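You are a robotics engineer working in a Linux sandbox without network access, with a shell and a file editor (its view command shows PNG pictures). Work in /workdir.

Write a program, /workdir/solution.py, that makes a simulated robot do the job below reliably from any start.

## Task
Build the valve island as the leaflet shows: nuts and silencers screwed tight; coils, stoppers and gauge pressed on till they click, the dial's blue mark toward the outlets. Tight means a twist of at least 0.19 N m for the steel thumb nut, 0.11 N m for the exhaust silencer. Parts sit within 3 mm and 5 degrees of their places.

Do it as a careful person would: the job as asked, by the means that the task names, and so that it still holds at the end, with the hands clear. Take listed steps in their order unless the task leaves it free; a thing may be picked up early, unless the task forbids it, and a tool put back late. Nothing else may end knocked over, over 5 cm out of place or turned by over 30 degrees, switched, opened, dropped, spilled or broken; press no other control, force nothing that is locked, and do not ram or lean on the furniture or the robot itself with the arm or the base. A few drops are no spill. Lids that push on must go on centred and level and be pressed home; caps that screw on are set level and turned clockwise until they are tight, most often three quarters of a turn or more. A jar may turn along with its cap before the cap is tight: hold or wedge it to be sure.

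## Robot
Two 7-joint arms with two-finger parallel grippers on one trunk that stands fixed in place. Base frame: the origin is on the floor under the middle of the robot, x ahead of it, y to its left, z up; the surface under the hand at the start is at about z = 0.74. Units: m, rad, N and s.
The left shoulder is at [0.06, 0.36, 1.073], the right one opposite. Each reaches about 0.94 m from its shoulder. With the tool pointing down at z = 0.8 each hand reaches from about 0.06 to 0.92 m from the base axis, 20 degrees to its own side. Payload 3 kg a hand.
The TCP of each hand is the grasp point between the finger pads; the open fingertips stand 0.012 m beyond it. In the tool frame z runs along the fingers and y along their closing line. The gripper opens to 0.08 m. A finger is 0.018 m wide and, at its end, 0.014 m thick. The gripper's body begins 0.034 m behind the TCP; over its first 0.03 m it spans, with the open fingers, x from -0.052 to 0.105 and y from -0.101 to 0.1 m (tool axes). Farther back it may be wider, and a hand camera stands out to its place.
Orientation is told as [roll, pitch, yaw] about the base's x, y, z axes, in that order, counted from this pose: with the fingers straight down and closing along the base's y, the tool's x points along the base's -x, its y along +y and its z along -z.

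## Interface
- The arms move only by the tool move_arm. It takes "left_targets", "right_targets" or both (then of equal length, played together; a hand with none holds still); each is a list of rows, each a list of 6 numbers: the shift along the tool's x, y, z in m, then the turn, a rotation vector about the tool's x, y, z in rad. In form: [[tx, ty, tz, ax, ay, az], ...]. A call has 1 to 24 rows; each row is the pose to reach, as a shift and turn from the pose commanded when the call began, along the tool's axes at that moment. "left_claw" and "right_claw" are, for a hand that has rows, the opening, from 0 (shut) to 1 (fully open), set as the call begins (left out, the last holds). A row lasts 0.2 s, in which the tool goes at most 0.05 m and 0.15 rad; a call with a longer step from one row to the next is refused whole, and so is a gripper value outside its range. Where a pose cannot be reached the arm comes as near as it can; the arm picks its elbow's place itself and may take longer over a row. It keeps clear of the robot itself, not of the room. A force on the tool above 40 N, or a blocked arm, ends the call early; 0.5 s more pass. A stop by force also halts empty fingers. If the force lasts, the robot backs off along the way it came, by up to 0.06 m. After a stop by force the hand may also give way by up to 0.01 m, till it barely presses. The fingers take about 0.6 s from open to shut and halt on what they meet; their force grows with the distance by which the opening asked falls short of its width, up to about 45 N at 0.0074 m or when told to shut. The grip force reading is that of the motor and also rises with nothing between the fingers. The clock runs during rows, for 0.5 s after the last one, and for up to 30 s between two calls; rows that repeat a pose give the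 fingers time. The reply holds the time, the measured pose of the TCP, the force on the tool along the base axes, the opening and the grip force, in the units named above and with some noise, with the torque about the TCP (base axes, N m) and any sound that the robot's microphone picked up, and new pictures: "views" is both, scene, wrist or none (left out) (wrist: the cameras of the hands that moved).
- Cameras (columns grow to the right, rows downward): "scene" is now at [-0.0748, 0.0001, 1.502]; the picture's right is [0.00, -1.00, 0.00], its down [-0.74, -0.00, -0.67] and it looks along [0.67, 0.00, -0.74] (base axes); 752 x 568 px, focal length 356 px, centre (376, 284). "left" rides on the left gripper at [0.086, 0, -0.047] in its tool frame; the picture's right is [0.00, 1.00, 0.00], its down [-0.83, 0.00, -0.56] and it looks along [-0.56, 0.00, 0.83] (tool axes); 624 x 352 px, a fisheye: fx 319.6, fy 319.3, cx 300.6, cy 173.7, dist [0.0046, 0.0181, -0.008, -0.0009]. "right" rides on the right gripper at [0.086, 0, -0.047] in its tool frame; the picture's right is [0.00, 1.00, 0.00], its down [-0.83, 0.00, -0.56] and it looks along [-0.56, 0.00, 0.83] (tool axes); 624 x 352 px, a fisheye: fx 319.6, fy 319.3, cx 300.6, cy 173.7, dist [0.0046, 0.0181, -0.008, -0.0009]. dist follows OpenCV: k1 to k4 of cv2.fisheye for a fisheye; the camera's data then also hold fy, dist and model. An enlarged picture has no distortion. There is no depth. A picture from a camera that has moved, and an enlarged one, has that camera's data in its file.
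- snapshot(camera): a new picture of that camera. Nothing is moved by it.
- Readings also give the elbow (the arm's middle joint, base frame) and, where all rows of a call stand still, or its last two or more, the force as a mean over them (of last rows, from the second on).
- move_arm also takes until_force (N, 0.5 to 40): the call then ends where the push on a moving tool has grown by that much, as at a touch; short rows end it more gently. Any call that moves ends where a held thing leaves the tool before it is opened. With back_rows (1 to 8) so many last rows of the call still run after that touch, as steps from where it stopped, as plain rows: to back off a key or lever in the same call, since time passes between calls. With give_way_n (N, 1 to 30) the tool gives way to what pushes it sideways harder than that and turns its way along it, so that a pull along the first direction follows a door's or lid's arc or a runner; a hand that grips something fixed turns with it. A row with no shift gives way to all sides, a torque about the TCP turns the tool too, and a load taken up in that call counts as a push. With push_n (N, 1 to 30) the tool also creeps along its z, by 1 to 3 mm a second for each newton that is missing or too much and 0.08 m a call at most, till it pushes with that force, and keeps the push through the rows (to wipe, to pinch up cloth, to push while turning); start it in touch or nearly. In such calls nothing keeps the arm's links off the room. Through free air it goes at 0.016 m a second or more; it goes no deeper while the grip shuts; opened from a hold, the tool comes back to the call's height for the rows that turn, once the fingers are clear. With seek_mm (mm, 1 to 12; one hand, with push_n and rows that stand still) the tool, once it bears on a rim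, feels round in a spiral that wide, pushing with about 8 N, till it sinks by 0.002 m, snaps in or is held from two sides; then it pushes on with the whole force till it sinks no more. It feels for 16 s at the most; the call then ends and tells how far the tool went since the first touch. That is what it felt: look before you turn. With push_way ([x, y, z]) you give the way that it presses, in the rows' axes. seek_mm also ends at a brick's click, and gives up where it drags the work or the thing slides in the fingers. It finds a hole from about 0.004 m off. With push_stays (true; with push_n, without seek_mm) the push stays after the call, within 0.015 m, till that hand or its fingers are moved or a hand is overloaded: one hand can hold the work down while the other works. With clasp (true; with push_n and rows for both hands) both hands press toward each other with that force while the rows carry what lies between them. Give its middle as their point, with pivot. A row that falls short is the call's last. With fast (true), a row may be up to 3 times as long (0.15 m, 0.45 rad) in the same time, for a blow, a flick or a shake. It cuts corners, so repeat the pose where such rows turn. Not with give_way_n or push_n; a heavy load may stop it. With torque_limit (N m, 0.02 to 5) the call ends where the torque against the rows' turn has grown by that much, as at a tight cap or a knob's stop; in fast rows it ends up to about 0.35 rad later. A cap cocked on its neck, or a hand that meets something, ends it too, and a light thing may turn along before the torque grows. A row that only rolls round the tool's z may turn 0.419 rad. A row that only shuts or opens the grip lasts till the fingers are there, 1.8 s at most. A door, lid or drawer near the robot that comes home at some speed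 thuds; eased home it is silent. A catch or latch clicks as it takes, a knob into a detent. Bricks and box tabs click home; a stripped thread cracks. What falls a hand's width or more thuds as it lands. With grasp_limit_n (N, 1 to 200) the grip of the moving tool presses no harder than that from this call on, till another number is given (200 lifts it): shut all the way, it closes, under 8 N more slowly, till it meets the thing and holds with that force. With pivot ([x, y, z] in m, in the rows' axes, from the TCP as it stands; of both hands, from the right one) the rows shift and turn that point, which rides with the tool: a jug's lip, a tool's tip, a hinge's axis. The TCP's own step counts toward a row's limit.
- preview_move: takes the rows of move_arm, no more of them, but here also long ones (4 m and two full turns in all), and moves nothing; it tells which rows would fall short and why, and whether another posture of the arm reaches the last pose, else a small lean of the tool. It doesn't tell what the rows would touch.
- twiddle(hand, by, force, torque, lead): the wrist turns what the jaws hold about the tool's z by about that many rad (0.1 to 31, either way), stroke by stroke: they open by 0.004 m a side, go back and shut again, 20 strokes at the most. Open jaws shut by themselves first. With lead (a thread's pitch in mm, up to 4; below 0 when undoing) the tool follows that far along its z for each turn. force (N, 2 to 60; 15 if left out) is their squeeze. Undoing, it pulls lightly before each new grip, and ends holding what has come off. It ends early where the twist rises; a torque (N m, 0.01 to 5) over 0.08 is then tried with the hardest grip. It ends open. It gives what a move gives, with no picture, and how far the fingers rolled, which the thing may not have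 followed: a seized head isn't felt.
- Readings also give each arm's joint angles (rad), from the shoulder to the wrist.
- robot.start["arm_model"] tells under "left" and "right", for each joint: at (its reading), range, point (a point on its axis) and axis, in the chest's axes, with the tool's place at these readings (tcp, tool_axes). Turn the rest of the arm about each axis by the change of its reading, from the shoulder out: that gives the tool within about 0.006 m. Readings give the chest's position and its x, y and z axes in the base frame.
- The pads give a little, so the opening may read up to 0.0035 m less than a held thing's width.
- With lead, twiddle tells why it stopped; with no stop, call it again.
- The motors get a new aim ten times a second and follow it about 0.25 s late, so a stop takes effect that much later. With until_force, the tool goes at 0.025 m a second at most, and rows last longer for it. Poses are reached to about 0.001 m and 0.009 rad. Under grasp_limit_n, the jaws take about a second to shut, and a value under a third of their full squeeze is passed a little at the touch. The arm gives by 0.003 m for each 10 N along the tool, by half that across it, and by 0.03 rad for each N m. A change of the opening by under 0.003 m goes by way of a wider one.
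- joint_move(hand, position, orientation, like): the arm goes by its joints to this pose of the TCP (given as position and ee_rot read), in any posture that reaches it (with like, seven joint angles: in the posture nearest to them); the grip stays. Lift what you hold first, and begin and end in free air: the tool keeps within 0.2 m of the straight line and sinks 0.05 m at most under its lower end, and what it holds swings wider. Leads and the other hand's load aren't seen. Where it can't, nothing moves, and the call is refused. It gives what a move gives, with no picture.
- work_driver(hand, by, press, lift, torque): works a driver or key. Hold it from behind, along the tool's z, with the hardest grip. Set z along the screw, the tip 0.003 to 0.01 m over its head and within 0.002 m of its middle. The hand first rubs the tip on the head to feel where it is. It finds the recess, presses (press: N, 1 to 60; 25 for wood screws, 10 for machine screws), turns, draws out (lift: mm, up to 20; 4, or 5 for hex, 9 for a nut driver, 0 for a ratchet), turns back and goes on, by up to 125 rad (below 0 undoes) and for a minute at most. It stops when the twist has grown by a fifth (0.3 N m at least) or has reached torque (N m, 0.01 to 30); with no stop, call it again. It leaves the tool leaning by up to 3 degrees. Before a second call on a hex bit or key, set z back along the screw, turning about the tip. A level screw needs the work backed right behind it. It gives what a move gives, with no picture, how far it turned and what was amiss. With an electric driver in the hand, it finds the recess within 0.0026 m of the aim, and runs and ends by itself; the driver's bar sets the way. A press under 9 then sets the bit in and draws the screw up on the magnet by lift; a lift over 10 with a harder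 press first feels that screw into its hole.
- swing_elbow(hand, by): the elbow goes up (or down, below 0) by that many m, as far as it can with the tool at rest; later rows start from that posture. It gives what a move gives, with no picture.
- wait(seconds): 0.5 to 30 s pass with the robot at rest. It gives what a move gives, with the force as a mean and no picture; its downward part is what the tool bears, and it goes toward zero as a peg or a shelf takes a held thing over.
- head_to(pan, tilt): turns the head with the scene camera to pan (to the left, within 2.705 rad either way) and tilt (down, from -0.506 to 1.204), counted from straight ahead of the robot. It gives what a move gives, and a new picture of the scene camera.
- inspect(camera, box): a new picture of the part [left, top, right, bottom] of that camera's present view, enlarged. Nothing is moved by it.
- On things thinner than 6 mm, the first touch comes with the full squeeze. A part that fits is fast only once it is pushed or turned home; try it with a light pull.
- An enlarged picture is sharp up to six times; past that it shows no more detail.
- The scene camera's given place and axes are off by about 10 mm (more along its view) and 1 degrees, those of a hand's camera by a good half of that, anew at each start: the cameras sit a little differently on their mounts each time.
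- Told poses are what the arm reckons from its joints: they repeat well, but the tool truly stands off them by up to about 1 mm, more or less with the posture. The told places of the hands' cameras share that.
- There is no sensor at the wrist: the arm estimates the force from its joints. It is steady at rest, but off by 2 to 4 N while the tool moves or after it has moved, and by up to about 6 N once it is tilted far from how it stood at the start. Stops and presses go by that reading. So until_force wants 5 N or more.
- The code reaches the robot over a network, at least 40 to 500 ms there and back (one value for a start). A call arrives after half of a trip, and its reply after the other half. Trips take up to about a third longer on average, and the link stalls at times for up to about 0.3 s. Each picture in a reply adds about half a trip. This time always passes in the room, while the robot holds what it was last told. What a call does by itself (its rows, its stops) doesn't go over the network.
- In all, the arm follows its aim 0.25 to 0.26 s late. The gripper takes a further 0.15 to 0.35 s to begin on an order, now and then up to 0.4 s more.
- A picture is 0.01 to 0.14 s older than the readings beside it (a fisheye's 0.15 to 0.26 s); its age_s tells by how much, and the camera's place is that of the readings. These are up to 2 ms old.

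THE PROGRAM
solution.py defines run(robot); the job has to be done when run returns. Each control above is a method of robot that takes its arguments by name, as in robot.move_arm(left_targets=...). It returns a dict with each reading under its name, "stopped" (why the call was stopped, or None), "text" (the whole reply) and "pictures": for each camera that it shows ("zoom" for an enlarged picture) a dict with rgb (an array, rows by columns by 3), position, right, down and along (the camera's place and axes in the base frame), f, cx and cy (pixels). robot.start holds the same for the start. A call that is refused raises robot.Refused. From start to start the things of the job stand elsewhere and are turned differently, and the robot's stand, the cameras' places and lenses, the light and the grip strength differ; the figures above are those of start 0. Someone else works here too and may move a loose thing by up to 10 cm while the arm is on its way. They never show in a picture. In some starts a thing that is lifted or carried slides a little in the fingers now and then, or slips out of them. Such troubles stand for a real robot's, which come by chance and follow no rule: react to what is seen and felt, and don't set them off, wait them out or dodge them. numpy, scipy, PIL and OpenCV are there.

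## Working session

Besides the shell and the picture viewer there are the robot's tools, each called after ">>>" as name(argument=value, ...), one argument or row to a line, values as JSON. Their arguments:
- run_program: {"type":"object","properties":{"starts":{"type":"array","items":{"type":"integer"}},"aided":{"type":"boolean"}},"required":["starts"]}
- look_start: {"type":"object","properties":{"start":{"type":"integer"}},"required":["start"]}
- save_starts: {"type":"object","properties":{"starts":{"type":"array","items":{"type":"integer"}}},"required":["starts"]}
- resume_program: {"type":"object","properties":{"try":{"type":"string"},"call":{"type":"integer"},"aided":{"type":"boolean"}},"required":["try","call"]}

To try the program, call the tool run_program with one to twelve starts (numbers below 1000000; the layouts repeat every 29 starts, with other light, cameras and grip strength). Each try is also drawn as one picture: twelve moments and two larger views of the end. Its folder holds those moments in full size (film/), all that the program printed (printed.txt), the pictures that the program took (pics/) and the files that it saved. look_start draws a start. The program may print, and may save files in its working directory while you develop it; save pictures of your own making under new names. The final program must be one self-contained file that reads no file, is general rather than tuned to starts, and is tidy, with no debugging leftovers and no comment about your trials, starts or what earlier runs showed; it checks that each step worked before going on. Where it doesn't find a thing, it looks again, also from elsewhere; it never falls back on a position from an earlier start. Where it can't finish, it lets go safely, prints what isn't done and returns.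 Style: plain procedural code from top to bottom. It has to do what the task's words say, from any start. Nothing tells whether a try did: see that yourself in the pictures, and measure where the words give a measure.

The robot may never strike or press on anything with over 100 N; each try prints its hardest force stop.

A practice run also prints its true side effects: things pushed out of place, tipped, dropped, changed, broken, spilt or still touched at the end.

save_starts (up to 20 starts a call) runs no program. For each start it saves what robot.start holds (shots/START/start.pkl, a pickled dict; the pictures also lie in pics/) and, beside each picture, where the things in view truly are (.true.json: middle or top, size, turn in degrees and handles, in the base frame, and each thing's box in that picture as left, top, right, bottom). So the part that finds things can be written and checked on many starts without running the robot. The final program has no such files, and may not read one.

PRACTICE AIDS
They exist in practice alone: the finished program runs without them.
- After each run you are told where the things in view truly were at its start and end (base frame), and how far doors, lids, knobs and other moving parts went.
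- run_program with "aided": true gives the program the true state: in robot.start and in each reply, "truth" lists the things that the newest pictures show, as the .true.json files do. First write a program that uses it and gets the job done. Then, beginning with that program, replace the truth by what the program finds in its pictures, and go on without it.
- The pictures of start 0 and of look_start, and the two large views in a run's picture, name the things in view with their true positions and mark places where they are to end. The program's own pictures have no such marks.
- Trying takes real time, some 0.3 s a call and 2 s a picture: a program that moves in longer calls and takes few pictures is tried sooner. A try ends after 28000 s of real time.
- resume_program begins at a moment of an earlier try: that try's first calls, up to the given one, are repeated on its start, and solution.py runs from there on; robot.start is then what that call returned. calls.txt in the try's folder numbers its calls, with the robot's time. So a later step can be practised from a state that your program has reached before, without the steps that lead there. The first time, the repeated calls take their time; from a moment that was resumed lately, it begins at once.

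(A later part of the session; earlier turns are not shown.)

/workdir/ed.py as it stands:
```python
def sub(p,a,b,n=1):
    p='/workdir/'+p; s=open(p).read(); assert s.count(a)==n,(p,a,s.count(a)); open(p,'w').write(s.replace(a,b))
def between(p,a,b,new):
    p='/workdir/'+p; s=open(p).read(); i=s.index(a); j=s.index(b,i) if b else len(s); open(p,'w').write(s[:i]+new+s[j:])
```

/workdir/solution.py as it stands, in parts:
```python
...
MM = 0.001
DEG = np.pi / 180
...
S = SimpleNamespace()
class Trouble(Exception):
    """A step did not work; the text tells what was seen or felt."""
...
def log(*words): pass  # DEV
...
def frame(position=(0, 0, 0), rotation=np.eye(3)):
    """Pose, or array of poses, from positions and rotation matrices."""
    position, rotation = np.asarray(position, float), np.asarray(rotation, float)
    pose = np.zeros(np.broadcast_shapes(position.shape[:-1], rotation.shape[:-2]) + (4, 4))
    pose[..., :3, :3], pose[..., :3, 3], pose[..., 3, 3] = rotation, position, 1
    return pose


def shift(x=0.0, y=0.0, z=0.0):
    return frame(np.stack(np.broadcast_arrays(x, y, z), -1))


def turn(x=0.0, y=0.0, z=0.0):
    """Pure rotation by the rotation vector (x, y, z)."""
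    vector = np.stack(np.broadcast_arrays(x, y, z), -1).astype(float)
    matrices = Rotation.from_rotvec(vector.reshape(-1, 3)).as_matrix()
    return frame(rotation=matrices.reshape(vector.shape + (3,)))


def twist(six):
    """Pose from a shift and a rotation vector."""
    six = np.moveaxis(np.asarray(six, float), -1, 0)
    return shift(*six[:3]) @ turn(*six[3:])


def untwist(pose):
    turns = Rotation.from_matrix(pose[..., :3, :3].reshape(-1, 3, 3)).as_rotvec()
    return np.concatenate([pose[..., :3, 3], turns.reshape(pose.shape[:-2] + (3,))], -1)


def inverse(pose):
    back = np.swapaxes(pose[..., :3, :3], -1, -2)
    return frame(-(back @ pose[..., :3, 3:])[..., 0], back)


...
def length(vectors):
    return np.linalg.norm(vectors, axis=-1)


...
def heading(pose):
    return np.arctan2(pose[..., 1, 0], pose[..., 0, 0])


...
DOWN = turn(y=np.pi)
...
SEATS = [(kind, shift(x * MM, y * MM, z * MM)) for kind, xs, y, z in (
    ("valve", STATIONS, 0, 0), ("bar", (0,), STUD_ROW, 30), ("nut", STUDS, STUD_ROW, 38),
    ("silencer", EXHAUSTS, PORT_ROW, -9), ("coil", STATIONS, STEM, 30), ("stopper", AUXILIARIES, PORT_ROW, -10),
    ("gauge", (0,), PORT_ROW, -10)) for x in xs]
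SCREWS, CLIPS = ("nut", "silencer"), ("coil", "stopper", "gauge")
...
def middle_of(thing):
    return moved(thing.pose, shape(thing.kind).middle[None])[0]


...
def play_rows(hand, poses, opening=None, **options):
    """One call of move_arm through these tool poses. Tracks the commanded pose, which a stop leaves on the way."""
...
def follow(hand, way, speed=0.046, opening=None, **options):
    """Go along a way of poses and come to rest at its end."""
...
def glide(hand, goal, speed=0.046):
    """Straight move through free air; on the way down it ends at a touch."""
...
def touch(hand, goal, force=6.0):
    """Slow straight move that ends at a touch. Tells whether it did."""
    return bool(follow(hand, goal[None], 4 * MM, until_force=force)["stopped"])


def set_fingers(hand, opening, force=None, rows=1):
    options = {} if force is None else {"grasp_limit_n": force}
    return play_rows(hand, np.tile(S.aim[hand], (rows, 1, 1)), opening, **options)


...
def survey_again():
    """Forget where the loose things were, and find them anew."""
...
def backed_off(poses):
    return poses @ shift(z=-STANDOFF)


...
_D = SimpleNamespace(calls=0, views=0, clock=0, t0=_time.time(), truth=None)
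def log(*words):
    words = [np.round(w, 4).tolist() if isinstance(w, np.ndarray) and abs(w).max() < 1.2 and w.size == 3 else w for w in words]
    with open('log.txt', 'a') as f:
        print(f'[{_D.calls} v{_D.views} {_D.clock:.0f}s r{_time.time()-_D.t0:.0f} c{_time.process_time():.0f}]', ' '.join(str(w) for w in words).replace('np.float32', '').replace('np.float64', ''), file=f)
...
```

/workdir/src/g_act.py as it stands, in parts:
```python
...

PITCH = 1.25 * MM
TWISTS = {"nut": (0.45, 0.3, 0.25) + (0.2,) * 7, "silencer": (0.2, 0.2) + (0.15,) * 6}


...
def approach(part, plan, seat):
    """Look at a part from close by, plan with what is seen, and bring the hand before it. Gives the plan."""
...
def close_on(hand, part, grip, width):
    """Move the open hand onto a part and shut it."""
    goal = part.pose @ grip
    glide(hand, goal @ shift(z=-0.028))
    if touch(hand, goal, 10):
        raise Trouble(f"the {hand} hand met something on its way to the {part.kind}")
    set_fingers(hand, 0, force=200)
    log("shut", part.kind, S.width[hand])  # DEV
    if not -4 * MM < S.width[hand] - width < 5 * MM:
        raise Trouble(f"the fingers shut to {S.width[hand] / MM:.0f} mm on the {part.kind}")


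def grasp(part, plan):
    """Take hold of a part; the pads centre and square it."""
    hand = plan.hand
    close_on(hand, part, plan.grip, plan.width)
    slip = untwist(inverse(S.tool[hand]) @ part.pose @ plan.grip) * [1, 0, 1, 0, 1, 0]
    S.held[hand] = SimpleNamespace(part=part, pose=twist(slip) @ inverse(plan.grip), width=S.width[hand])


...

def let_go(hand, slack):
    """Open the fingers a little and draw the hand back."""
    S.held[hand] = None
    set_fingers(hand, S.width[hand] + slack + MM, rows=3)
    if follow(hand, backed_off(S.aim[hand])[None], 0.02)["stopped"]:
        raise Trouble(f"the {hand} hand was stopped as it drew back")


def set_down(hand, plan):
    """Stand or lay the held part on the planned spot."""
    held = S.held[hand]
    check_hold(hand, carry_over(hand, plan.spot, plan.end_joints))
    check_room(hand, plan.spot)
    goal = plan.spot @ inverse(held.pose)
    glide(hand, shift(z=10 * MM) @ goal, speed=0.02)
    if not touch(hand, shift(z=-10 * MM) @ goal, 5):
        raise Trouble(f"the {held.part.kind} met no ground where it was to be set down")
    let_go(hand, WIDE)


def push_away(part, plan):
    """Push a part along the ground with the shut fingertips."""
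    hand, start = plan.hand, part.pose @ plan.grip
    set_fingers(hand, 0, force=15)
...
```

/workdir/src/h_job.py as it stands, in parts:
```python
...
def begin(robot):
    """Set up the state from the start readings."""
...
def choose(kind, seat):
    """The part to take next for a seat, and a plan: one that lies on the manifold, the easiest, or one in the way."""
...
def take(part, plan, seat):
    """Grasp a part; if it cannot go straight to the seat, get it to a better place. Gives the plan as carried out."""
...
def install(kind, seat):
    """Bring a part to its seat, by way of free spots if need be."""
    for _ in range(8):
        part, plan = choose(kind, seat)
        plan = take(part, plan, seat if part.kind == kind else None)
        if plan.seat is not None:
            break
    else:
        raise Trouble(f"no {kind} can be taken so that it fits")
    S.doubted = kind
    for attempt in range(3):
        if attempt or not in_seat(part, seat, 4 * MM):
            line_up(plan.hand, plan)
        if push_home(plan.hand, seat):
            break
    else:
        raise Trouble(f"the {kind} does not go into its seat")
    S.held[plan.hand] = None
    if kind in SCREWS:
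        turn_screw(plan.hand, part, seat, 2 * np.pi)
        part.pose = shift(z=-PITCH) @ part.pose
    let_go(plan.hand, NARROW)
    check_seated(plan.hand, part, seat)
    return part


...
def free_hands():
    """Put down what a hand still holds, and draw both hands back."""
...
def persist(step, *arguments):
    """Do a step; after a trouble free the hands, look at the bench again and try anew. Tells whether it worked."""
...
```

```bash
cd /workdir; rm -rf /tmp/src_021; cp -r src /tmp/src_021; cat > e1.py <<'E'
from ed import *
g='src/g_act.py'
sub(g,'''PITCH = 1.25 * MM
''','''PITCH = 1.25 * MM
CLIP_GRIP = 22
''')
sub(g,'''    set_fingers(hand, 0, force=200)
    log("shut"''','''    set_fingers(hand, 0, force=CLIP_GRIP if part.kind in CLIPS else 200)
    log("shut"''')
sub(g,'''SimpleNamespace(part=part, pose=twist(slip) @ inverse(plan.grip), width=S.width[hand])''',
'''SimpleNamespace(part=part, pose=twist(slip) @ inverse(plan.grip), width=S.width[hand], clung=False)''')
between(g,'def let_go(hand, slack):','def set_down(hand, plan):','''def let_go(hand, slack):
    """Open the fingers a little and draw the hand back; then feel with them that the part has stayed behind.

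    One that clings to a pad is gripped again, and the next time it is stripped off against what it stands on.
    """
    held, S.held[hand], opening = S.held[hand], None, S.width[hand] + slack + MM
    set_fingers(hand, opening, rows=3)
    away = backed_off(S.aim[hand])
    if held and held.clung:
        touch(hand, shift(z=-4 * MM) @ S.aim[hand], 20)
    if follow(hand, away[None], 0.02)["stopped"]:
        raise Trouble(f"the {hand} hand was stopped as it drew back")
    if held:
        set_fingers(hand, held.width - 6 * MM, rows=2)
        log("feel", round(held.width / MM, 1), round(S.width[hand] / MM, 1))  # DEV
        if S.width[hand] > held.width - 3 * MM:
            S.held[hand], held.clung = held, True
            set_fingers(hand, 0)
            raise Trouble(f"the {held.part.kind} has come away with the open fingers")
        set_fingers(hand, opening)


''')
h='src/h_job.py'
sub(h,'''    S.held[plan.hand] = None
    if kind in SCREWS:
''','''    if kind in SCREWS:
        S.held[plan.hand] = None
''')
E
python3 e1.py; diff /tmp/src_021/g_act.py src/g_act.py | head -60; grep -n "def let_go" src/g_act.py | wc -l
cat > dev/exp5.py <<'E'
# ======== experiment: how often does a coil cling to a pad, and what frees it
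def _cycle(hand, pose, force, press, scrape=False, gripped=False, side=0):
    if not gripped:
        follow(hand, np.array([pose @ shift(z=-0.022), pose]), 0.02, opening=0.034)
        set_fingers(hand, 0, force=force)
    w = S.width[hand]
    if w < 0.02 or w > 0.026: raise Trouble(f'width {w}')
    if gripped: touch(hand, pose @ shift(z=0.006), 8)
    elif press: play_rows(hand, np.array([pose @ shift(z=0.003), pose @ shift(z=0.004), pose @ shift(0, side, 0.004), pose @ shift(0, side, 0.004)]))
    if scrape:
        set_fingers(hand, w + 0.007, rows=3); t = touch(hand, shift(z=-0.004) @ S.aim[hand], 20); log('EXP scrape', t, untwist(inverse(pose) @ S.tool[hand])[:3] / MM)
    a = S.aim[hand]
    play_rows(hand, np.array([a] * 4 + [pose @ shift(z=-0.012), pose @ shift(z=-0.024)]), w + 0.007)
    set_fingers(hand, w - 0.006, rows=2)
    return w, S.width[hand] > w - 0.003
def _exp(robot):
    begin(robot)
    persist(survey_bench)
    seat = [s for k, s in SEATS if k == 'coil'][1]
    rng = np.random.default_rng(int(_time.time() * 1000) % 100000); n = 0
    while _time.time() - _D.t0 < 1400:
        try:
            part, plan = choose('coil', seat)
            plan = approach(part, plan, seat); hand = plan.hand
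            if plan.seat is None: take(part, plan, seat); continue
            true = min((t for t in _D.truth if 'coil' in t['name']), key=lambda t: length(np.array(t['centre']) - middle_of(part)))
            centre = frame(part.pose[:3, 3]) @ turn(z=heading(part.pose @ plan.grip @ DOWN))
            rel0 = np.degrees(heading(centre)) + 90 - true['yaw']
            aim = (118.2 - rel0 + 45) % 90 - 45
            log('EXP plan', hand, rel0, aim)
            glide(hand, centre @ shift(z=0.054) @ DOWN)
            while _time.time() - _D.t0 < 1400:
                yaw = (aim + rng.normal(0, 2.5) if rng.random() < 0.5 else aim + rng.uniform(-23, 23)) * DEG
                h = rng.choice([19.6, 21.8, 24, 26.2, 26.2, 28.4]); press = rng.random() < 0.5; n += 1
                pose = centre @ shift(z=h * MM) @ turn(z=yaw) @ DOWN @ shift(x=rng.normal(0, 0.0008))
                w, stuck = _cycle(hand, pose, 200, press, side=rng.normal(0, 0.001))
                log('CYC', n, round((rel0 + yaw / DEG) % 90, 1), h, press, round(w * 1000, 1), round(S.width[hand] * 1000, 1), stuck)
                if stuck:
                    for scrape in (False, False, True, True, True, True):
                        set_fingers(hand, 0, force=200); w, stuck = _cycle(hand, pose, 200, True, scrape, True)
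                        log('EXP again scrape', scrape, 'stuck', stuck)
                        if not stuck: break
                    for force in (22, 22, 200, 200):
                        if stuck: break
                        w, stuck = _cycle(hand, pose, force, press); log('EXP same pose', force, round(w * 1000, 1), stuck)
                    while stuck and _time.time() - _D.t0 < 1400:
                        set_fingers(hand, 0, force=22); w, stuck = _cycle(hand, pose, 22, True, True, True); log('EXP scrape20 stuck', stuck)
        except (Trouble, S.robot.Refused) as t:
            log('TROUBLE', t)
            try: free_hands(); survey_again()
            except Trouble as t: log('TROUBLE2', t)
    log('EXP cycles', n)
_run = _exp
E
python3 build.py hooks exp5; sed -n '/^def rows_along/,/^def follow/p' solution.py | head -3
```

```text
3a4
> CLIP_GRIP = 22
49c50
<     set_fingers(hand, 0, force=200)
---
>     set_fingers(hand, 0, force=CLIP_GRIP if part.kind in CLIPS else 200)
60c61
<     S.held[hand] = SimpleNamespace(part=part, pose=twist(slip) @ inverse(plan.grip), width=S.width[hand])
---
>     S.held[hand] = SimpleNamespace(part=part, pose=twist(slip) @ inverse(plan.grip), width=S.width[hand], clung=False)
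107,110c108,117
<     """Open the fingers a little and draw the hand back."""
<     S.held[hand] = None
<     set_fingers(hand, S.width[hand] + slack + MM, rows=3)
<     if follow(hand, backed_off(S.aim[hand])[None], 0.02)["stopped"]:
---
>     """Open the fingers a little and draw the hand back; then feel with them that the part has stayed behind.
> 
>     One that clings to a pad is gripped again, and the next time it is stripped off against what it stands on.
>     """
>     held, S.held[hand], opening = S.held[hand], None, S.width[hand] + slack + MM
>     set_fingers(hand, opening, rows=3)
>     away = backed_off(S.aim[hand])
>     if held and held.clung:
>         touch(hand, shift(z=-4 * MM) @ S.aim[hand], 20)
>     if follow(hand, away[None], 0.02)["stopped"]:
111a119,126
>     if held:
>         set_fingers(hand, held.width - 6 * MM, rows=2)
>         log("feel", round(held.width / MM, 1), round(S.width[hand] / MM, 1))  # DEV
>         if S.width[hand] > held.width - 3 * MM:
>             S.held[hand], held.clung = held, True
>             set_fingers(hand, 0)
>             raise Trouble(f"the {held.part.kind} has come away with the open fingers")
>         set_fingers(hand, opening)
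1
def rows_along(way, speed):
    """Rows along a way of poses, shorter near the bench, and for each the index of the pose that it has passed."""
    steps = untwist(inverse(way[:-1]) @ way[1:])
```

>>> run_program(
  starts=[25,0,10,15,7],
  aided=true,
)

```text
start 25: the program ran to its end; ended at 794 s after 318 calls; force stops 4, the hardest at 43 N; side effects: none; picture: runs/023_start25/film.png
truly, at the start (base frame, m): valve manifold middle [0.751, -0.029, 0.778], turned -89.0 degrees; solenoid valve middle [0.524, 0.258, 0.77], turned 110.0 degrees; solenoid valve middle [0.83, 0.301, 0.768], turned 66.0 degrees; solenoid valve middle [0.643, 0.367, 0.771], turned -174.0 degrees; solenoid valve middle [0.627, -0.084, 0.763], turned 9.0 degrees; clamp bar middle [0.482, 0.016, 0.744], turned -94.0 degrees; valve coil middle [0.843, 0.42, 0.752], turned -138.0 degrees; valve coil middle [0.755, 0.39, 0.76], turned 26.0 degrees; valve coil middle [0.642, 0.129, 0.752], turned -158.0 degrees; valve coil middle [0.603, -0.021, 0.752], turned 162.0 degrees; steel thumb nut middle [0.918, -0.23, 0.752], turned -16.0 degrees; exhaust silencer middle [0.743, -0.306, 0.768], turned -104.0 degrees; blanking stopper middle [0.515, -0.252, 0.753], turned -18.0 degrees; steel thumb nut middle [0.564, -0.312, 0.76], turned 52.0 degrees; exhaust silencer middle [0.546, -0.13, 0.76], turned 174.0 degrees; blanking stopper middle [0.655, -0.402, 0.761], turned -98.0 degrees
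truly, at the end (base frame, m): valve manifold middle [0.751, -0.029, 0.778], turned -89.0 degrees; solenoid valve middle [0.524, 0.259, 0.77], turned 110.0 degrees; solenoid valve middle [0.831, 0.3, 0.768], turned 67.0 degrees; solenoid valve middle [0.644, 0.367, 0.771], turned -174.0 degrees; solenoid valve middle [0.627, -0.084, 0.763], turned 9.0 degrees; clamp bar middle [0.482, 0.016, 0.744], turned -94.0 degrees; valve coil middle [0.843, 0.42, 0.752], turned -138.0 degrees; valve coil middle [0.761, 0.394, 0.76], turned 25.0 degrees; valve coil middle [0.642, 0.129, 0.752], turned -158.0 degrees; valve coil middle [0.537, -0.023, 0.752], turned 159.0 degrees; steel thumb nut middle [0.918, -0.23, 0.752], turned -16.0 degrees; exhaust silencer middle [0.743, -0.306, 0.768], turned -104.0 degrees; blanking stopper middle [0.515, -0.252, 0.753], turned -18.0 degrees; steel thumb nut middle [0.564, -0.312, 0.76], turned 52.0 degrees; exhaust silencer middle [0.546, -0.13, 0.76], turned 174.0 degrees; blanking stopper middle [0.655, -0.402, 0.761], turned -98.0 degrees

start 0: the program ran to its end; ended at 792 s after 337 calls; force stops 3, the hardest at 40 N; side effects: none; picture: runs/023_start0/film.png
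truly, at the start (base frame, m): valve manifold middle [0.694, 0.027, 0.778], turned -91.0 degrees; solenoid valve middle [0.62, 0.306, 0.771], turned -1.0 degrees; solenoid valve middle [0.54, 0.329, 0.771], turned -11.0 degrees; solenoid valve middle [0.62, 0.362, 0.771], turned -85.0 degrees; solenoid valve middle [0.695, 0.24, 0.771], turned -173.0 degrees; clamp bar middle [0.477, 0.042, 0.744], turned 117.0 degrees; valve coil middle [0.754, 0.201, 0.752], turned 121.0 degrees; valve coil middle [0.743, 0.546, 0.752], turned 166.0 degrees; valve coil middle [0.699, 0.435, 0.76], turned -98.0 degrees; valve coil middle [0.627, 0.45, 0.76], turned 40.0 degrees; steel thumb nut middle [0.676, -0.134, 0.76], turned -58.0 degrees; exhaust silencer middle [0.801, 0.178, 0.76], turned 7.0 degrees; blanking stopper middle [0.658, -0.21, 0.761], turned 6.0 degrees; steel thumb nut middle [0.679, -0.311, 0.76], turned -171.0 degrees; exhaust silencer middle [0.705, -0.416, 0.76], turned 15.0 degrees; blanking stopper middle [0.591, -0.013, 0.753], turned 7.0 degrees
truly, at the end (base frame, m): valve manifold middle [0.694, 0.027, 0.778], turned -91.0 degrees; solenoid valve middle [0.621, 0.267, 0.771], turned 1.0 degrees; solenoid valve middle [0.54, 0.287, 0.771], turned -9.0 degrees; solenoid valve middle [0.618, 0.323, 0.771], turned -83.0 degrees; solenoid valve middle [0.697, 0.203, 0.771], turned -171.0 degrees; clamp bar middle [0.477, 0.042, 0.744], turned 117.0 degrees; valve coil middle [0.755, 0.169, 0.752], turned 114.0 degrees; valve coil middle [0.743, 0.546, 0.752], turned 166.0 degrees; valve coil middle [0.703, 0.404, 0.76], turned -98.0 degrees; valve coil middle [0.634, 0.432, 0.752], turned -21.0 degrees; steel thumb nut middle [0.676, -0.134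, 0.76], turned -58.0 degrees; exhaust silencer middle [0.801, 0.175, 0.76], turned 8.0 degrees; blanking stopper middle [0.658, -0.21, 0.761], turned 6.0 degrees; steel thumb nut middle [0.679, -0.311, 0.76], turned -171.0 degrees; exhaust silencer middle [0.705, -0.416, 0.76], turned 15.0 degrees; blanking stopper middle [0.591, -0.013, 0.753], turned 7.0 degrees

start 10: the program ran to its end; ended at 972 s after 450 calls; force stops 4, the hardest at 40 N; side effects: none; picture: runs/023_start10/film.png
truly, at the start (base frame, m): valve manifold middle [0.747, -0.071, 0.778], turned -90.0 degrees; solenoid valve middle [0.921, 0.204, 0.763], turned -102.0 degrees; solenoid valve middle [0.83, 0.272, 0.771], turned 102.0 degrees; solenoid valve middle [0.519, 0.158, 0.763], turned -35.0 degrees; solenoid valve middle [0.73, 0.085, 0.752], turned -74.0 degrees; clamp bar middle [0.642, 0.235, 0.752], turned -90.0 degrees; valve coil middle [0.79, 0.37, 0.756], turned 122.0 degrees; valve coil middle [0.6, 0.331, 0.76], turned -138.0 degrees; valve coil middle [0.667, 0.398, 0.752], turned 8.0 degrees; valve coil middle [0.854, 0.062, 0.752], turned 143.0 degrees; steel thumb nut middle [0.8, -0.514, 0.752], turned 160.0 degrees; exhaust silencer middle [0.667, -0.404, 0.768], turned 18.0 degrees; blanking stopper middle [0.541, -0.17, 0.753], turned 169.0 degrees; steel thumb nut middle [0.826, -0.245, 0.76], turned -112.0 degrees; exhaust silencer middle [0.825, -0.296, 0.768], turned -117.0 degrees; blanking stopper middle [0.684, -0.222, 0.761], turned -23.0 degrees
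truly, at the end (base frame, m): valve manifold middle [0.747, -0.071, 0.778], turned -90.0 degrees; solenoid valve middle [0.921, 0.204, 0.763], turned -102.0 degrees; solenoid valve middle [0.831, 0.272, 0.771], turned 102.0 degrees; solenoid valve middle [0.519, 0.158, 0.763], turned -35.0 degrees; solenoid valve middle [0.73, 0.085, 0.752], turned -74.0 degrees; clamp bar middle [0.684, 0.219, 0.752], turned -86.0 degrees; valve coil middle [0.79, 0.37, 0.756], turned 122.0 degrees; valve coil middle [0.614, 0.333, 0.76], turned -106.0 degrees; valve coil middle [0.683, 0.396, 0.752], turned -55.0 degrees; valve coil middle [0.854, 0.062, 0.752], turned 143.0 degrees; steel thumb nut middle [0.8, -0.514, 0.752], turned 160.0 degrees; exhaust silencer middle [0.667, -0.404, 0.768], turned 18.0 degrees; blanking stopper middle [0.541, -0.17, 0.753], turned 169.0 degrees; steel thumb nut middle [0.826, -0.245, 0.76], turned -112.0 degrees; exhaust silencer middle [0.825, -0.296, 0.768], turned -117.0 degrees; blanking stopper middle [0.684, -0.222, 0.761], turned -23.0 degrees

start 15: the program ran to its end; ended at 935 s after 505 calls; force stops 7, the hardest at 40 N; side effects: none; picture: runs/023_start15/film.png
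truly, at the start (base frame, m): valve manifold middle [0.478, -0.025, 0.778], turned 176.0 degrees; solenoid valve middle [0.787, 0.427, 0.768], turned 37.0 degrees; solenoid valve middle [0.874, 0.313, 0.763], turned -30.0 degrees; solenoid valve middle [0.699, -0.066, 0.763], turned 53.0 degrees; solenoid valve middle [0.601, 0.215, 0.771], turned -70.0 degrees; clamp bar middle [0.54, 0.329, 0.752], turned 30.0 degrees; valve coil middle [0.533, 0.179, 0.76], turned -104.0 degrees; valve coil middle [0.66, 0.106, 0.752], turned -23.0 degrees; valve coil middle [0.651, 0.013, 0.752], turned 169.0 degrees; valve coil middle [0.553, 0.104, 0.752], turned -130.0 degrees; steel thumb nut middle [0.674, -0.143, 0.752], turned 95.0 degrees; exhaust silencer middle [0.738, -0.139, 0.76], turned 128.0 degrees; blanking stopper middle [0.737, 0.093, 0.753], turned -146.0 degrees; steel thumb nut middle [0.845, -0.299, 0.752], turned -102.0 degrees; exhaust silencer middle [0.611, -0.408, 0.768], turned 68.0 degrees; blanking stopper middle [0.791, -0.079, 0.753], turned -98.0 degrees
truly, at the end (base frame, m): valve manifold middle [0.478, -0.026, 0.778], turned 176.0 degrees; solenoid valve middle [0.787, 0.427, 0.768], turned 37.0 degrees; solenoid valve middle [0.874, 0.313, 0.763], turned -30.0 degrees; solenoid valve middle [0.699, -0.066, 0.763], turned 53.0 degrees; solenoid valve middle [0.601, 0.215, 0.771], turned -70.0 degrees; clamp bar middle [0.54, 0.329, 0.752], turned 30.0 degrees; valve coil middle [0.533, 0.179, 0.76], turned -104.0 degrees; valve coil middle [0.66, 0.106, 0.752], turned -23.0 degrees; valve coil middle [0.675, 0.032, 0.752], turned -130.0 degrees; valve coil middle [0.553, 0.104, 0.752], turned -130.0 degrees; steel thumb nut middle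 [0.674, -0.143, 0.752], turned 95.0 degrees; exhaust silencer middle [0.738, -0.139, 0.76], turned 128.0 degrees; blanking stopper middle [0.737, 0.093, 0.753], turned -146.0 degrees; steel thumb nut middle [0.845, -0.299, 0.752], turned -102.0 degrees; exhaust silencer middle [0.611, -0.408, 0.768], turned 68.0 degrees; blanking stopper middle [0.791, -0.079, 0.753], turned -98.0 degrees

start 7: the program ran to its end; ended at 865 s after 416 calls; force stops 6, the hardest at 40 N; side effects: none; picture: runs/023_start7/film.png
truly, at the start (base frame, m): valve manifold middle [0.47, -0.092, 0.778], turned -4.0 degrees; solenoid valve middle [0.625, 0.258, 0.771], turned -28.0 degrees; solenoid valve middle [0.829, 0.22, 0.768], turned 140.0 degrees; solenoid valve middle [0.728, 0.287, 0.771], turned -59.0 degrees; solenoid valve middle [0.688, -0.065, 0.763], turned -114.0 degrees; clamp bar middle [0.873, 0.368, 0.744], turned -6.0 degrees; valve coil middle [0.553, 0.237, 0.76], turned -9.0 degrees; valve coil middle [0.788, 0.027, 0.752], turned 29.0 degrees; valve coil middle [0.534, 0.09, 0.76], turned 129.0 degrees; valve coil middle [0.487, 0.034, 0.752], turned 61.0 degrees; steel thumb nut middle [0.787, -0.132, 0.752], turned -26.0 degrees; exhaust silencer middle [0.467, -0.262, 0.751], turned 12.0 degrees; blanking stopper middle [0.773, -0.204, 0.753], turned -7.0 degrees; steel thumb nut middle [0.593, -0.439, 0.76], turned 85.0 degrees; exhaust silencer middle [0.695, -0.232, 0.76], turned -48.0 degrees; blanking stopper middle [0.723, -0.188, 0.753], turned 100.0 degrees
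truly, at the end (base frame, m): valve manifold middle [0.47, -0.092, 0.778], turned -4.0 degrees; solenoid valve middle [0.625, 0.258, 0.771], turned -28.0 degrees; solenoid valve middle [0.83, 0.22, 0.768], turned 140.0 degrees; solenoid valve middle [0.728, 0.287, 0.771], turned -59.0 degrees; solenoid valve middle [0.688, -0.065, 0.763], turned -114.0 degrees; clamp bar middle [0.873, 0.368, 0.744], turned -6.0 degrees; valve coil middle [0.56, 0.245, 0.76], turned -13.0 degrees; valve coil middle [0.788, 0.027, 0.752], turned 29.0 degrees; valve coil middle [0.534, 0.09, 0.76], turned 129.0 degrees; valve coil middle [0.521, 0.051, 0.752], turned 7.0 degrees; steel thumb nut middle [0.787, -0.132, 0.752], turned -26.0 degrees; exhaust silencer middle [0.467, -0.262, 0.751], turned 12.0 degrees; blanking stopper middle [0.773, -0.204, 0.753], turned -7.0 degrees; steel thumb nut middle [0.593, -0.439, 0.76], turned 85.0 degrees; exhaust silencer middle [0.695, -0.232, 0.76], turned -48.0 degrees; blanking stopper middle [0.723, -0.188, 0.753], turned 100.0 degrees
```

```bash
cd /workdir; for r in runs/023_*; do echo $r $(grep -c CYC $r/log.txt) $(grep CYC $r/log.txt | grep -c "True$") $(grep -c TROUBLE $r/log.txt); done; grep -h "TROUBLE" runs/023_*/log.txt | cut -d']' -f2 | cut -c1-60 | sort | uniq -c | sort -rn | head; grep -h -A9 "CYC.*True$" runs/023_*/log.txt | grep -v "> move_arm\|led " | cut -c1-130 | head -50; grep -h -A1 "passed its limit" runs/023_start15/log.txt | cut -c1-110 | head -8
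```

```text
runs/023_start0 50 1 4
runs/023_start10 81 1 3
runs/023_start15 89 1 4
runs/023_start25 48 0 5
runs/023_start7 67 1 6
     18  TROUBLE width 0.0
      1  TROUBLE width 0.0161
      1  TROUBLE width 0.011
      1  TROUBLE width 0.0003
      1  TROUBLE the coil is not where it was a moment ago
[82 v17 205s r432 c85] CYC 11 23.1 24.0 False 22.4 22.7 True
[86 v17 213s r447 c85] EXP again scrape False stuck False
[90 v17 221s r457 c85] EXP same pose 22 23.0 False
[94 v17 229s r467 c85] EXP same pose 22 23.0 False
[98 v17 236s r477 c85] EXP same pose 200 22.4 False
[102 v17 243s r487 c85] EXP same pose 200 22.4 False
[107 v17 252s r502 c85] CYC 12 31.3 26.2 True 22.7 16.7 False
[112 v17 261s r515 c85] CYC 13 22.6 28.4 True 22.4 16.5 False
[116 v17 268s r524 c85] CYC 14 23.9 21.8 False 22.7 16.5 False
--
[263 v22 566s r874 c127] CYC 49 28.3 19.6 True 22.2 22.7 True
[267 v22 572s r882 c127] EXP again scrape False stuck False
[269 v22 575s r887 c128] TROUBLE width 0.0
[275 v25 582s r897 c128] manifold scene 0.94 [ 0.   -0.09  0.    0.    0.    0.03]
[277 v26 616s r982 c175] locate coil [0.5948, 0.3356, 0.761] 0:0.89/0.93/2.05 0:0.85/0.93/2.03 2:0.87/0.93/1.90 180:0.19/0.46/0.64
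[277 v26 616s r982 c175]   last view 0.89 0.93
--
[84 v17 184s r376 c70] CYC 10 16.2 26.2 False 22.3 22.7 True
[88 v17 191s r389 c70] EXP again scrape False stuck False
[92 v17 198s r397 c70] EXP same pose 22 22.9 False
[96 v17 204s r406 c70] EXP same pose 22 22.9 False
[100 v17 210s r412 c70] EXP same pose 200 22.7 False
[104 v17 216s r420 c70] EXP same pose 200 22.5 False
[109 v17 224s r433 c70] CYC 11 46.6 26.2 True 23.0 16.9 False
[113 v17 231s r441 c70] CYC 12 24.5 21.8 False 22.7 16.6 False
[118 v17 239s r453 c70] CYC 13 28.0 28.4 True 22.7 16.7 False
--
[404 v42 849s r1350 c282] CYC 72 23.8 19.6 True 22.3 22.8 True
[408 v42 856s r1360 c282] EXP again scrape False stuck False
[410 v42 858s r1363 c282] TROUBLE width 0.0003
[416 v45 865s r1375 c282] manifold scene 0.97 [-0.09 -0.01  0.    0.    0.    0.  ]
[416 v45 865s r1424 c321] EXP cycles 72
[416 v45 865s r1424 c321] END 468 MB
[228 v17 409s r685 c71]    > move_arm ['stopped in row 3 (right hand): the force on the tool passed its limit 
[229 v17 410s r686 c71] TROUBLE width 0.0
--
[283 v22 527s r871 c115]    > move_arm ['stopped in row 6 (right hand): the force on the tool passed its limit
[287 v22 534s r880 c115] CYC 49 47.7 26.2 True 21.8 15.8 False
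--
[396 v27 738s r1146 c164]    > move_arm ['stopped in row 1 (right hand): the force on the tool passed its limi
[396 v27 738s r1146 c164] TROUBLE width 0.011
```

```bash
cd /workdir; cat > e1.py <<'E'
from ed import *
g='src/g_act.py'
sub(g,''', width=S.width[hand], clung=False)''',''', width=S.width[hand])''')
between(g,'def let_go(hand, slack):','def set_down(hand, plan):','''def let_go(hand, slack):
    """Open the fingers a little and draw the hand back. A part that clings to a pad is felt, and gripped again."""
    held, S.held[hand], opening = S.held[hand], None, S.width[hand] + slack + MM
    set_fingers(hand, opening, rows=3)
    if follow(hand, backed_off(S.aim[hand])[None], 0.02)["stopped"]:
        raise Trouble(f"the {hand} hand was stopped as it drew back")
    if held:
        set_fingers(hand, held.width - 6 * MM, rows=2)
        log("feel", round(held.width / MM, 1), round(S.width[hand] / MM, 1))  # DEV
        if S.width[hand] > held.width - 3 * MM:
            S.held[hand] = held
            set_fingers(hand, 0)
            raise Trouble(f"the {held.part.kind} has come away with the open fingers")
        set_fingers(hand, opening)


''')
sub(g,'''CLIP_GRIP = 22
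''','''CLIP_GRIP = 22  # N; squeezed harder, a light part may wedge in the groove of a pad
''')
E
python3 e1.py
cat > dev/exp6.py <<'E'
# ======== experiment: a part comes away with the fingers once (they are not opened)
_ME = int(_os.getcwd().split('start')[-1])
_FAKE = {54: ['coil'], 39: ['valve', 'stopper']}.get(_ME, [])
_let_go = let_go
def let_go(hand, slack):
    held = S.held[hand]
    if held and held.part.kind in _FAKE:
        _FAKE.remove(held.part.kind); log('EXP fake cling', held.part.kind)
        return _let_go(hand, -0.012)
    return _let_go(hand, slack)
E
python3 build.py hooks exp6; python3 lint.py; rm -rf runs/022_*/vw runs/023_*/vw
```

```text
unused top [] dups ['log', 'photograph', 'let_go', 'persist', 'run']
log unused {'words'}
plan_push unused {'seat'}
_save unused {'reducer_override', 's'}
_save undefined {'P'}
run undefined {'resource'}
no docstring: ['_save', '_restore', 'photograph', 'persist', 'run', 'let_go']
2398 lines
```

>>> run_program(
  starts=[54,50,39,35,48,30],
)

```text
start 54: the program ran to its end; ended at 1790 s after 788 calls; force stops 0; side effects: none; picture: runs/024_start54/film.png
truly, at the start (base frame, m): valve manifold middle [0.751, -0.029, 0.778], turned -89.0 degrees; solenoid valve middle [0.524, 0.258, 0.77], turned 110.0 degrees; solenoid valve middle [0.83, 0.301, 0.768], turned 66.0 degrees; solenoid valve middle [0.643, 0.367, 0.771], turned -174.0 degrees; solenoid valve middle [0.627, -0.084, 0.763], turned 9.0 degrees; clamp bar middle [0.482, 0.016, 0.744], turned -94.0 degrees; valve coil middle [0.843, 0.42, 0.752], turned -138.0 degrees; valve coil middle [0.755, 0.39, 0.76], turned 26.0 degrees; valve coil middle [0.642, 0.129, 0.752], turned -158.0 degrees; valve coil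 middle [0.603, -0.021, 0.752], turned 162.0 degrees; steel thumb nut middle [0.918, -0.23, 0.752], turned -16.0 degrees; exhaust silencer middle [0.743, -0.306, 0.768], turned -104.0 degrees; blanking stopper middle [0.515, -0.252, 0.753], turned -18.0 degrees; steel thumb nut middle [0.564, -0.312, 0.76], turned 52.0 degrees; exhaust silencer middle [0.546, -0.13, 0.76], turned 174.0 degrees; blanking stopper middle [0.655, -0.402, 0.761], turned -98.0 degrees
truly, at the end (base frame, m): valve manifold middle [0.748, -0.029, 0.778], turned -90.0 degrees; solenoid valve middle [0.78, -0.009, 0.789], turned -90.0 degrees; solenoid valve middle [0.78, -0.088, 0.789], turned -90.0 degrees; solenoid valve middle [0.78, 0.031, 0.789], turned -90.0 degrees; solenoid valve middle [0.78, -0.049, 0.789], turned -91.0 degrees; clamp bar middle [0.766, -0.028, 0.8], turned -90.0 degrees; valve coil middle [0.794, -0.009, 0.809], turned 94.0 degrees; valve coil middle [0.794, -0.088, 0.809], turned -127.0 degrees; valve coil middle [0.794, 0.031, 0.809], turned 148.0 degrees; valve coil middle [0.794, -0.049, 0.809], turned -122.0 degrees; steel thumb nut middle [0.765, -0.131, 0.816], turned -18.0 degrees; exhaust silencer middle [0.714, 0.067, 0.777], turned 120.0 degrees; blanking stopper middle [0.714, 0.02, 0.769], turned -71.0 degrees; steel thumb nut middle [0.766, 0.073, 0.817], turned -26.0 degrees; exhaust silencer middle [0.713, -0.123, 0.777], turned -86.0 degrees; blanking stopper middle [0.713, -0.076, 0.769], turned -30.0 degrees
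Trouble: the valve is not where it was a moment ago.
Trouble: the silencer has left the fingers.
Trouble: the coil has come away with the open fingers.
Trouble: the coil has left the fingers.
The valve island is built.

start 50: the program ran to its end; ended at 1411 s after 605 calls; force stops 0; side effects: none; picture: runs/024_start50/film.png
truly, at the start (base frame, m): valve manifold middle [0.679, 0.019, 0.778], turned -95.0 degrees; solenoid valve middle [0.757, 0.404, 0.771], turned 176.0 degrees; solenoid valve middle [0.832, 0.334, 0.768], turned -123.0 degrees; solenoid valve middle [0.778, 0.21, 0.771], turned -118.0 degrees; solenoid valve middle [0.681, 0.328, 0.771], turned -147.0 degrees; clamp bar middle [0.593, 0.342, 0.752], turned 68.0 degrees; valve coil middle [0.602, 0.191, 0.76], turned 85.0 degrees; valve coil middle [0.732, 0.462, 0.752], turned 1.0 degrees; valve coil middle [0.5, -0.013, 0.752], turned -23.0 degrees; valve coil middle [0.482, 0.089, 0.752], turned -99.0 degrees; steel thumb nut middle [0.892, -0.254, 0.752], turned 98.0 degrees; exhaust silencer middle [0.795, 0.038, 0.76], turned 57.0 degrees; blanking stopper middle [0.46, -0.16, 0.753], turned 103.0 degrees; steel thumb nut middle [0.706, -0.302, 0.76], turned -135.0 degrees; exhaust silencer middle [0.566, 0.021, 0.76], turned 159.0 degrees; blanking stopper middle [0.79, -0.181, 0.761], turned -164.0 degrees
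truly, at the end (base frame, m): valve manifold middle [0.678, 0.019, 0.778], turned -95.0 degrees; solenoid valve middle [0.711, 0.036, 0.789], turned -95.0 degrees; solenoid valve middle [0.708, -0.004, 0.789], turned -95.0 degrees; solenoid valve middle [0.704, -0.044, 0.789], turned -95.0 degrees; solenoid valve middle [0.715, 0.076, 0.789], turned -95.0 degrees; clamp bar middle [0.696, 0.017, 0.8], turned 85.0 degrees; valve coil middle [0.722, -0.005, 0.809], turned 19.0 degrees; valve coil middle [0.725, 0.035, 0.809], turned 164.0 degrees; valve coil middle [0.718, -0.045, 0.809], turned 2.0 degrees; valve coil middle [0.729, 0.074, 0.809], turned -45.0 degrees; steel thumb nut middle [0.686, -0.084, 0.816], turned -150.0 degrees; exhaust silencer middle [0.635, -0.072, 0.777], turned 31.0 degrees; blanking stopper middle [0.639, -0.026, 0.769], turned 74.0 degrees; steel thumb nut middle [0.705, 0.119, 0.817], turned 7.0 degrees; exhaust silencer middle [0.652, 0.117, 0.777], turned 94.0 degrees; blanking stopper middle [0.648, 0.07, 0.769], turned 171.0 degrees
The valve island is built.

start 39: the program ran to its end; ended at 684 s after 246 calls; force stops 0; side effects: vi bar is still touched; picture: runs/024_start39/film.png
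truly, at the start (base frame, m): valve manifold middle [0.747, -0.071, 0.778], turned -90.0 degrees; solenoid valve middle [0.921, 0.204, 0.763], turned -102.0 degrees; solenoid valve middle [0.83, 0.272, 0.771], turned 102.0 degrees; solenoid valve middle [0.519, 0.158, 0.763], turned -35.0 degrees; solenoid valve middle [0.73, 0.085, 0.752], turned -74.0 degrees; clamp bar middle [0.642, 0.235, 0.752], turned -90.0 degrees; valve coil middle [0.79, 0.37, 0.756], turned 122.0 degrees; valve coil middle [0.6, 0.331, 0.76], turned -138.0 degrees; valve coil middle [0.667, 0.398, 0.752], turned 8.0 degrees; valve coil middle [0.854, 0.062, 0.752], turned 143.0 degrees; steel thumb nut middle [0.8, -0.514, 0.752], turned 160.0 degrees; exhaust silencer middle [0.667, -0.404, 0.768], turned 18.0 degrees; blanking stopper middle [0.541, -0.17, 0.753], turned 169.0 degrees; steel thumb nut middle [0.826, -0.245, 0.76], turned -112.0 degrees; exhaust silencer middle [0.825, -0.296, 0.768], turned -117.0 degrees; blanking stopper middle [0.684, -0.222, 0.761], turned -23.0 degrees
truly, at the end (base frame, m): valve manifold middle [0.747, -0.071, 0.778], turned -90.0 degrees; solenoid valve middle [0.779, -0.091, 0.789], turned -90.0 degrees; solenoid valve middle [0.779, -0.051, 0.789], turned -90.0 degrees; solenoid valve middle [0.779, -0.011, 0.789], turned -90.0 degrees; solenoid valve middle [0.779, -0.13, 0.789], turned -90.0 degrees; clamp bar middle [0.476, 0.06, 0.864], turned -36.0 degrees; valve coil middle [0.79, 0.37, 0.756], turned 122.0 degrees; valve coil middle [0.6, 0.331, 0.76], turned -138.0 degrees; valve coil middle [0.667, 0.398, 0.752], turned 8.0 degrees; valve coil middle [0.514, -0.025, 0.752], turned -39.0 degrees; steel thumb nut middle [0.8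, -0.514, 0.752], turned 160.0 degrees; exhaust silencer middle [0.667, -0.404, 0.768], turned 18.0 degrees; blanking stopper middle [0.541, -0.17, 0.753], turned 169.0 degrees; steel thumb nut middle [0.826, -0.245, 0.76], turned -112.0 degrees; exhaust silencer middle [0.825, -0.296, 0.768], turned -117.0 degrees; blanking stopper middle [0.684, -0.222, 0.761], turned -23.0 degrees
Trouble: the valve has come away with the open fingers.
Trouble: the left hand was stopped on its way (stopped in row 4 (left hand): the force on the tool changed by as much as was asked; the commanded pose now lies on the row's line, as far along as the tool got).
Trouble: as the bar sits in the fingers, the hand has no room to put it down.
Trouble: there is no spot to put down the bar.
Trouble: there is no spot to put down the bar.
Trouble: there is no spot to put down the bar.
Trouble: there is no spot to put down the bar.
Trouble: there is no spot to put down the bar.
Trouble: there is no spot to put down the bar.
Trouble: there is no spot to put down the bar.
Trouble: there is no spot to put down the bar.
Trouble: there is no spot to put down the bar.
Trouble: there is no spot to put down the bar.
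Trouble: there is no spot to put down the bar.
Trouble: there is no spot to put down the bar.
Trouble: there is no spot to put down the bar.
Trouble: there is no spot to put down the bar.
Trouble: there is no spot to put down the bar.
Trouble: there is no spot to put down the bar.
Trouble: there is no spot to put down the bar.
Trouble: there is no spot to put down the bar.
Trouble: there is no spot to put down the bar.
Trouble: there is no spot to put down the bar.
Trouble: there is no spot to put down the bar.
Trouble: there is no spot to put down the bar.
Not done: bar, nut, nut, nut, nut, silencer, silencer, coil, coil, coil, coil, stopper, stopper, gauge

start 35: the program ran to its end; ended at 1473 s after 676 calls; force stops 0; side effects: none; picture: runs/024_start35/film.png
truly, at the start (base frame, m): valve manifold middle [0.519, -0.097, 0.778], turned -153.0 degrees; solenoid valve middle [0.712, 0.291, 0.771], turned -13.0 degrees; solenoid valve middle [0.703, -0.114, 0.763], turned -85.0 degrees; solenoid valve middle [0.792, 0.085, 0.771], turned 40.0 degrees; solenoid valve middle [0.93, 0.279, 0.763], turned 100.0 degrees; clamp bar middle [0.604, 0.329, 0.751], turned -97.0 degrees; valve coil middle [0.864, 0.226, 0.752], turned 150.0 degrees; valve coil middle [0.785, -0.101, 0.752], turned -179.0 degrees; valve coil middle [0.461, 0.102, 0.752], turned -59.0 degrees; valve coil middle [0.735, -0.035, 0.752], turned 122.0 degrees; steel thumb nut middle [0.542, -0.413, 0.76], turned 112.0 degrees; exhaust silencer middle [0.766, -0.212, 0.76], turned 137.0 degrees; blanking stopper middle [0.708, -0.38, 0.761], turned -87.0 degrees; steel thumb nut middle [0.566, -0.364, 0.76], turned -70.0 degrees; exhaust silencer middle [0.804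, -0.011, 0.76], turned 86.0 degrees; blanking stopper middle [0.753, -0.281, 0.761], turned 111.0 degrees
truly, at the end (base frame, m): valve manifold middle [0.519, -0.097, 0.778], turned -154.0 degrees; solenoid valve middle [0.587, -0.099, 0.789], turned -154.0 degrees; solenoid valve middle [0.515, -0.134, 0.789], turned -153.0 degrees; solenoid valve middle [0.551, -0.117, 0.789], turned -154.0 degrees; solenoid valve middle [0.479, -0.152, 0.789], turned -154.0 degrees; clamp bar middle [0.527, -0.113, 0.8], turned -154.0 degrees; valve coil middle [0.486, -0.164, 0.809], turned -162.0 degrees; valve coil middle [0.557, -0.129, 0.809], turned -109.0 degrees; valve coil middle [0.521, -0.147, 0.809], turned -44.0 degrees; valve coil middle [0.593, -0.111, 0.809], turned 68.0 degrees; steel thumb nut middle [0.618, -0.068, 0.816], turned 169.0 degrees; exhaust silencer middle [0.589, -0.024, 0.777], turned -127.0 degrees; blanking stopper middle [0.547, -0.045, 0.769], turned 4.0 degrees; steel thumb nut middle [0.435, -0.158, 0.816], turned -101.0 degrees; exhaust silencer middle [0.419, -0.108, 0.777], turned 36.0 degrees; blanking stopper middle [0.461, -0.087, 0.769], turned -146.0 degrees
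Trouble: the valve has left the fingers.
The valve island is built.

start 48: the program ran to its end; ended at 1562 s after 653 calls; force stops 0; side effects: none; picture: runs/024_start48/film.png
truly, at the start (base frame, m): valve manifold middle [0.678, -0.1, 0.778], turned -90.0 degrees; solenoid valve middle [0.768, 0.357, 0.763], turned -104.0 degrees; solenoid valve middle [0.918, 0.166, 0.763], turned 160.0 degrees; solenoid valve middle [0.49, 0.029, 0.763], turned 47.0 degrees; solenoid valve middle [0.76, 0.212, 0.771], turned -58.0 degrees; clamp bar middle [0.564, 0.241, 0.752], turned -71.0 degrees; valve coil middle [0.67, 0.07, 0.76], turned 128.0 degrees; valve coil middle [0.692, 0.117, 0.76], turned 26.0 degrees; valve coil middle [0.918, 0.257, 0.752], turned 62.0 degrees; valve coil middle [0.81, -0.028, 0.752], turned -120.0 degrees; steel thumb nut middle [0.547, -0.07, 0.752], turned 43.0 degrees; exhaust silencer middle [0.619, -0.443, 0.768], turned 63.0 degrees; blanking stopper middle [0.715, -0.427, 0.761], turned 48.0 degrees; steel thumb nut middle [0.526, -0.231, 0.752], turned 58.0 degrees; exhaust silencer middle [0.779, -0.105, 0.76], turned 180.0 degrees; blanking stopper middle [0.574, -0.434, 0.761], turned -120.0 degrees
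truly, at the end (base frame, m): valve manifold middle [0.676, -0.101, 0.778], turned -91.0 degrees; solenoid valve middle [0.707, -0.121, 0.789], turned -91.0 degrees; solenoid valve middle [0.706, -0.162, 0.789], turned -91.0 degrees; solenoid valve middle [0.709, -0.042, 0.789], turned -91.0 degrees; solenoid valve middle [0.708, -0.082, 0.789], turned -91.0 degrees; clamp bar middle [0.694, -0.101, 0.8], turned -91.0 degrees; valve coil middle [0.722, -0.082, 0.809], turned 120.0 degrees; valve coil middle [0.721, -0.122, 0.809], turned 43.0 degrees; valve coil middle [0.72, -0.162, 0.809], turned -135.0 degrees; valve coil middle [0.723, -0.042, 0.809], turned 127.0 degrees; steel thumb nut middle [0.691, -0.203, 0.816], turned -18.0 degrees; exhaust silencer middle [0.644, -0.005, 0.777], turned -174.0 degrees; blanking stopper middle [0.643, -0.052, 0.769], turned 73.0 degrees; steel thumb nut middle [0.696, 0.001, 0.816], turned 132.0 degrees; exhaust silencer middle [0.64, -0.195, 0.777], turned -17.0 degrees; blanking stopper middle [0.641, -0.148, 0.769], turned -105.0 degrees
The valve island is built.

start 30: the program ran to its end; ended at 1726 s after 724 calls; force stops 0; side effects: none; picture: runs/024_start30/film.png
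truly, at the start (base frame, m): valve manifold middle [0.678, 0.0, 0.778], turned -90.0 degrees; solenoid valve middle [0.699, 0.296, 0.771], turned 179.0 degrees; solenoid valve middle [0.943, 0.301, 0.763], turned 175.0 degrees; solenoid valve middle [0.788, 0.254, 0.771], turned -106.0 degrees; solenoid valve middle [0.737, 0.481, 0.763], turned -162.0 degrees; clamp bar middle [0.525, 0.231, 0.752], turned 107.0 degrees; valve coil middle [0.78, 0.106, 0.752], turned -68.0 degrees; valve coil middle [0.612, 0.213, 0.76], turned 153.0 degrees; valve coil middle [0.669, 0.455, 0.752], turned 142.0 degrees; valve coil middle [0.55, 0.051, 0.752], turned -41.0 degrees; steel thumb nut middle [0.689, -0.255, 0.76], turned 27.0 degrees; exhaust silencer middle [0.494, -0.221, 0.76], turned -168.0 degrees; blanking stopper middle [0.584, -0.033, 0.753], turned 16.0 degrees; steel thumb nut middle [0.49, 0.046, 0.752], turned 64.0 degrees; exhaust silencer middle [0.532, -0.114, 0.76], turned -6.0 degrees; blanking stopper middle [0.818, -0.217, 0.753], turned 114.0 degrees
truly, at the end (base frame, m): valve manifold middle [0.676, -0.001, 0.778], turned -90.0 degrees; solenoid valve middle [0.707, -0.021, 0.789], turned -89.0 degrees; solenoid valve middle [0.708, -0.06, 0.789], turned -90.0 degrees; solenoid valve middle [0.707, 0.059, 0.789], turned -90.0 degrees; solenoid valve middle [0.708, 0.019, 0.789], turned -90.0 degrees; clamp bar middle [0.694, -0.001, 0.8], turned 90.0 degrees; valve coil middle [0.721, -0.021, 0.809], turned -15.0 degrees; valve coil middle [0.722, 0.019, 0.809], turned 141.0 degrees; valve coil middle [0.721, 0.059, 0.809], turned 73.0 degrees; valve coil middle [0.722, -0.06, 0.809], turned -147.0 degrees; steel thumb nut middle [0.694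, -0.103, 0.816], turned -1.0 degrees; exhaust silencer middle [0.642, -0.096, 0.777], turned -43.0 degrees; blanking stopper middle [0.641, 0.047, 0.769], turned 11.0 degrees; steel thumb nut middle [0.693, 0.101, 0.817], turned -167.0 degrees; exhaust silencer middle [0.641, 0.094, 0.777], turned 87.0 degrees; blanking stopper middle [0.642, -0.049, 0.769], turned 145.0 degrees
Trouble: the silencer has left the fingers.
Trouble: the coil has left the fingers.
Trouble: the coil has left the fingers.
The valve island is built.
```

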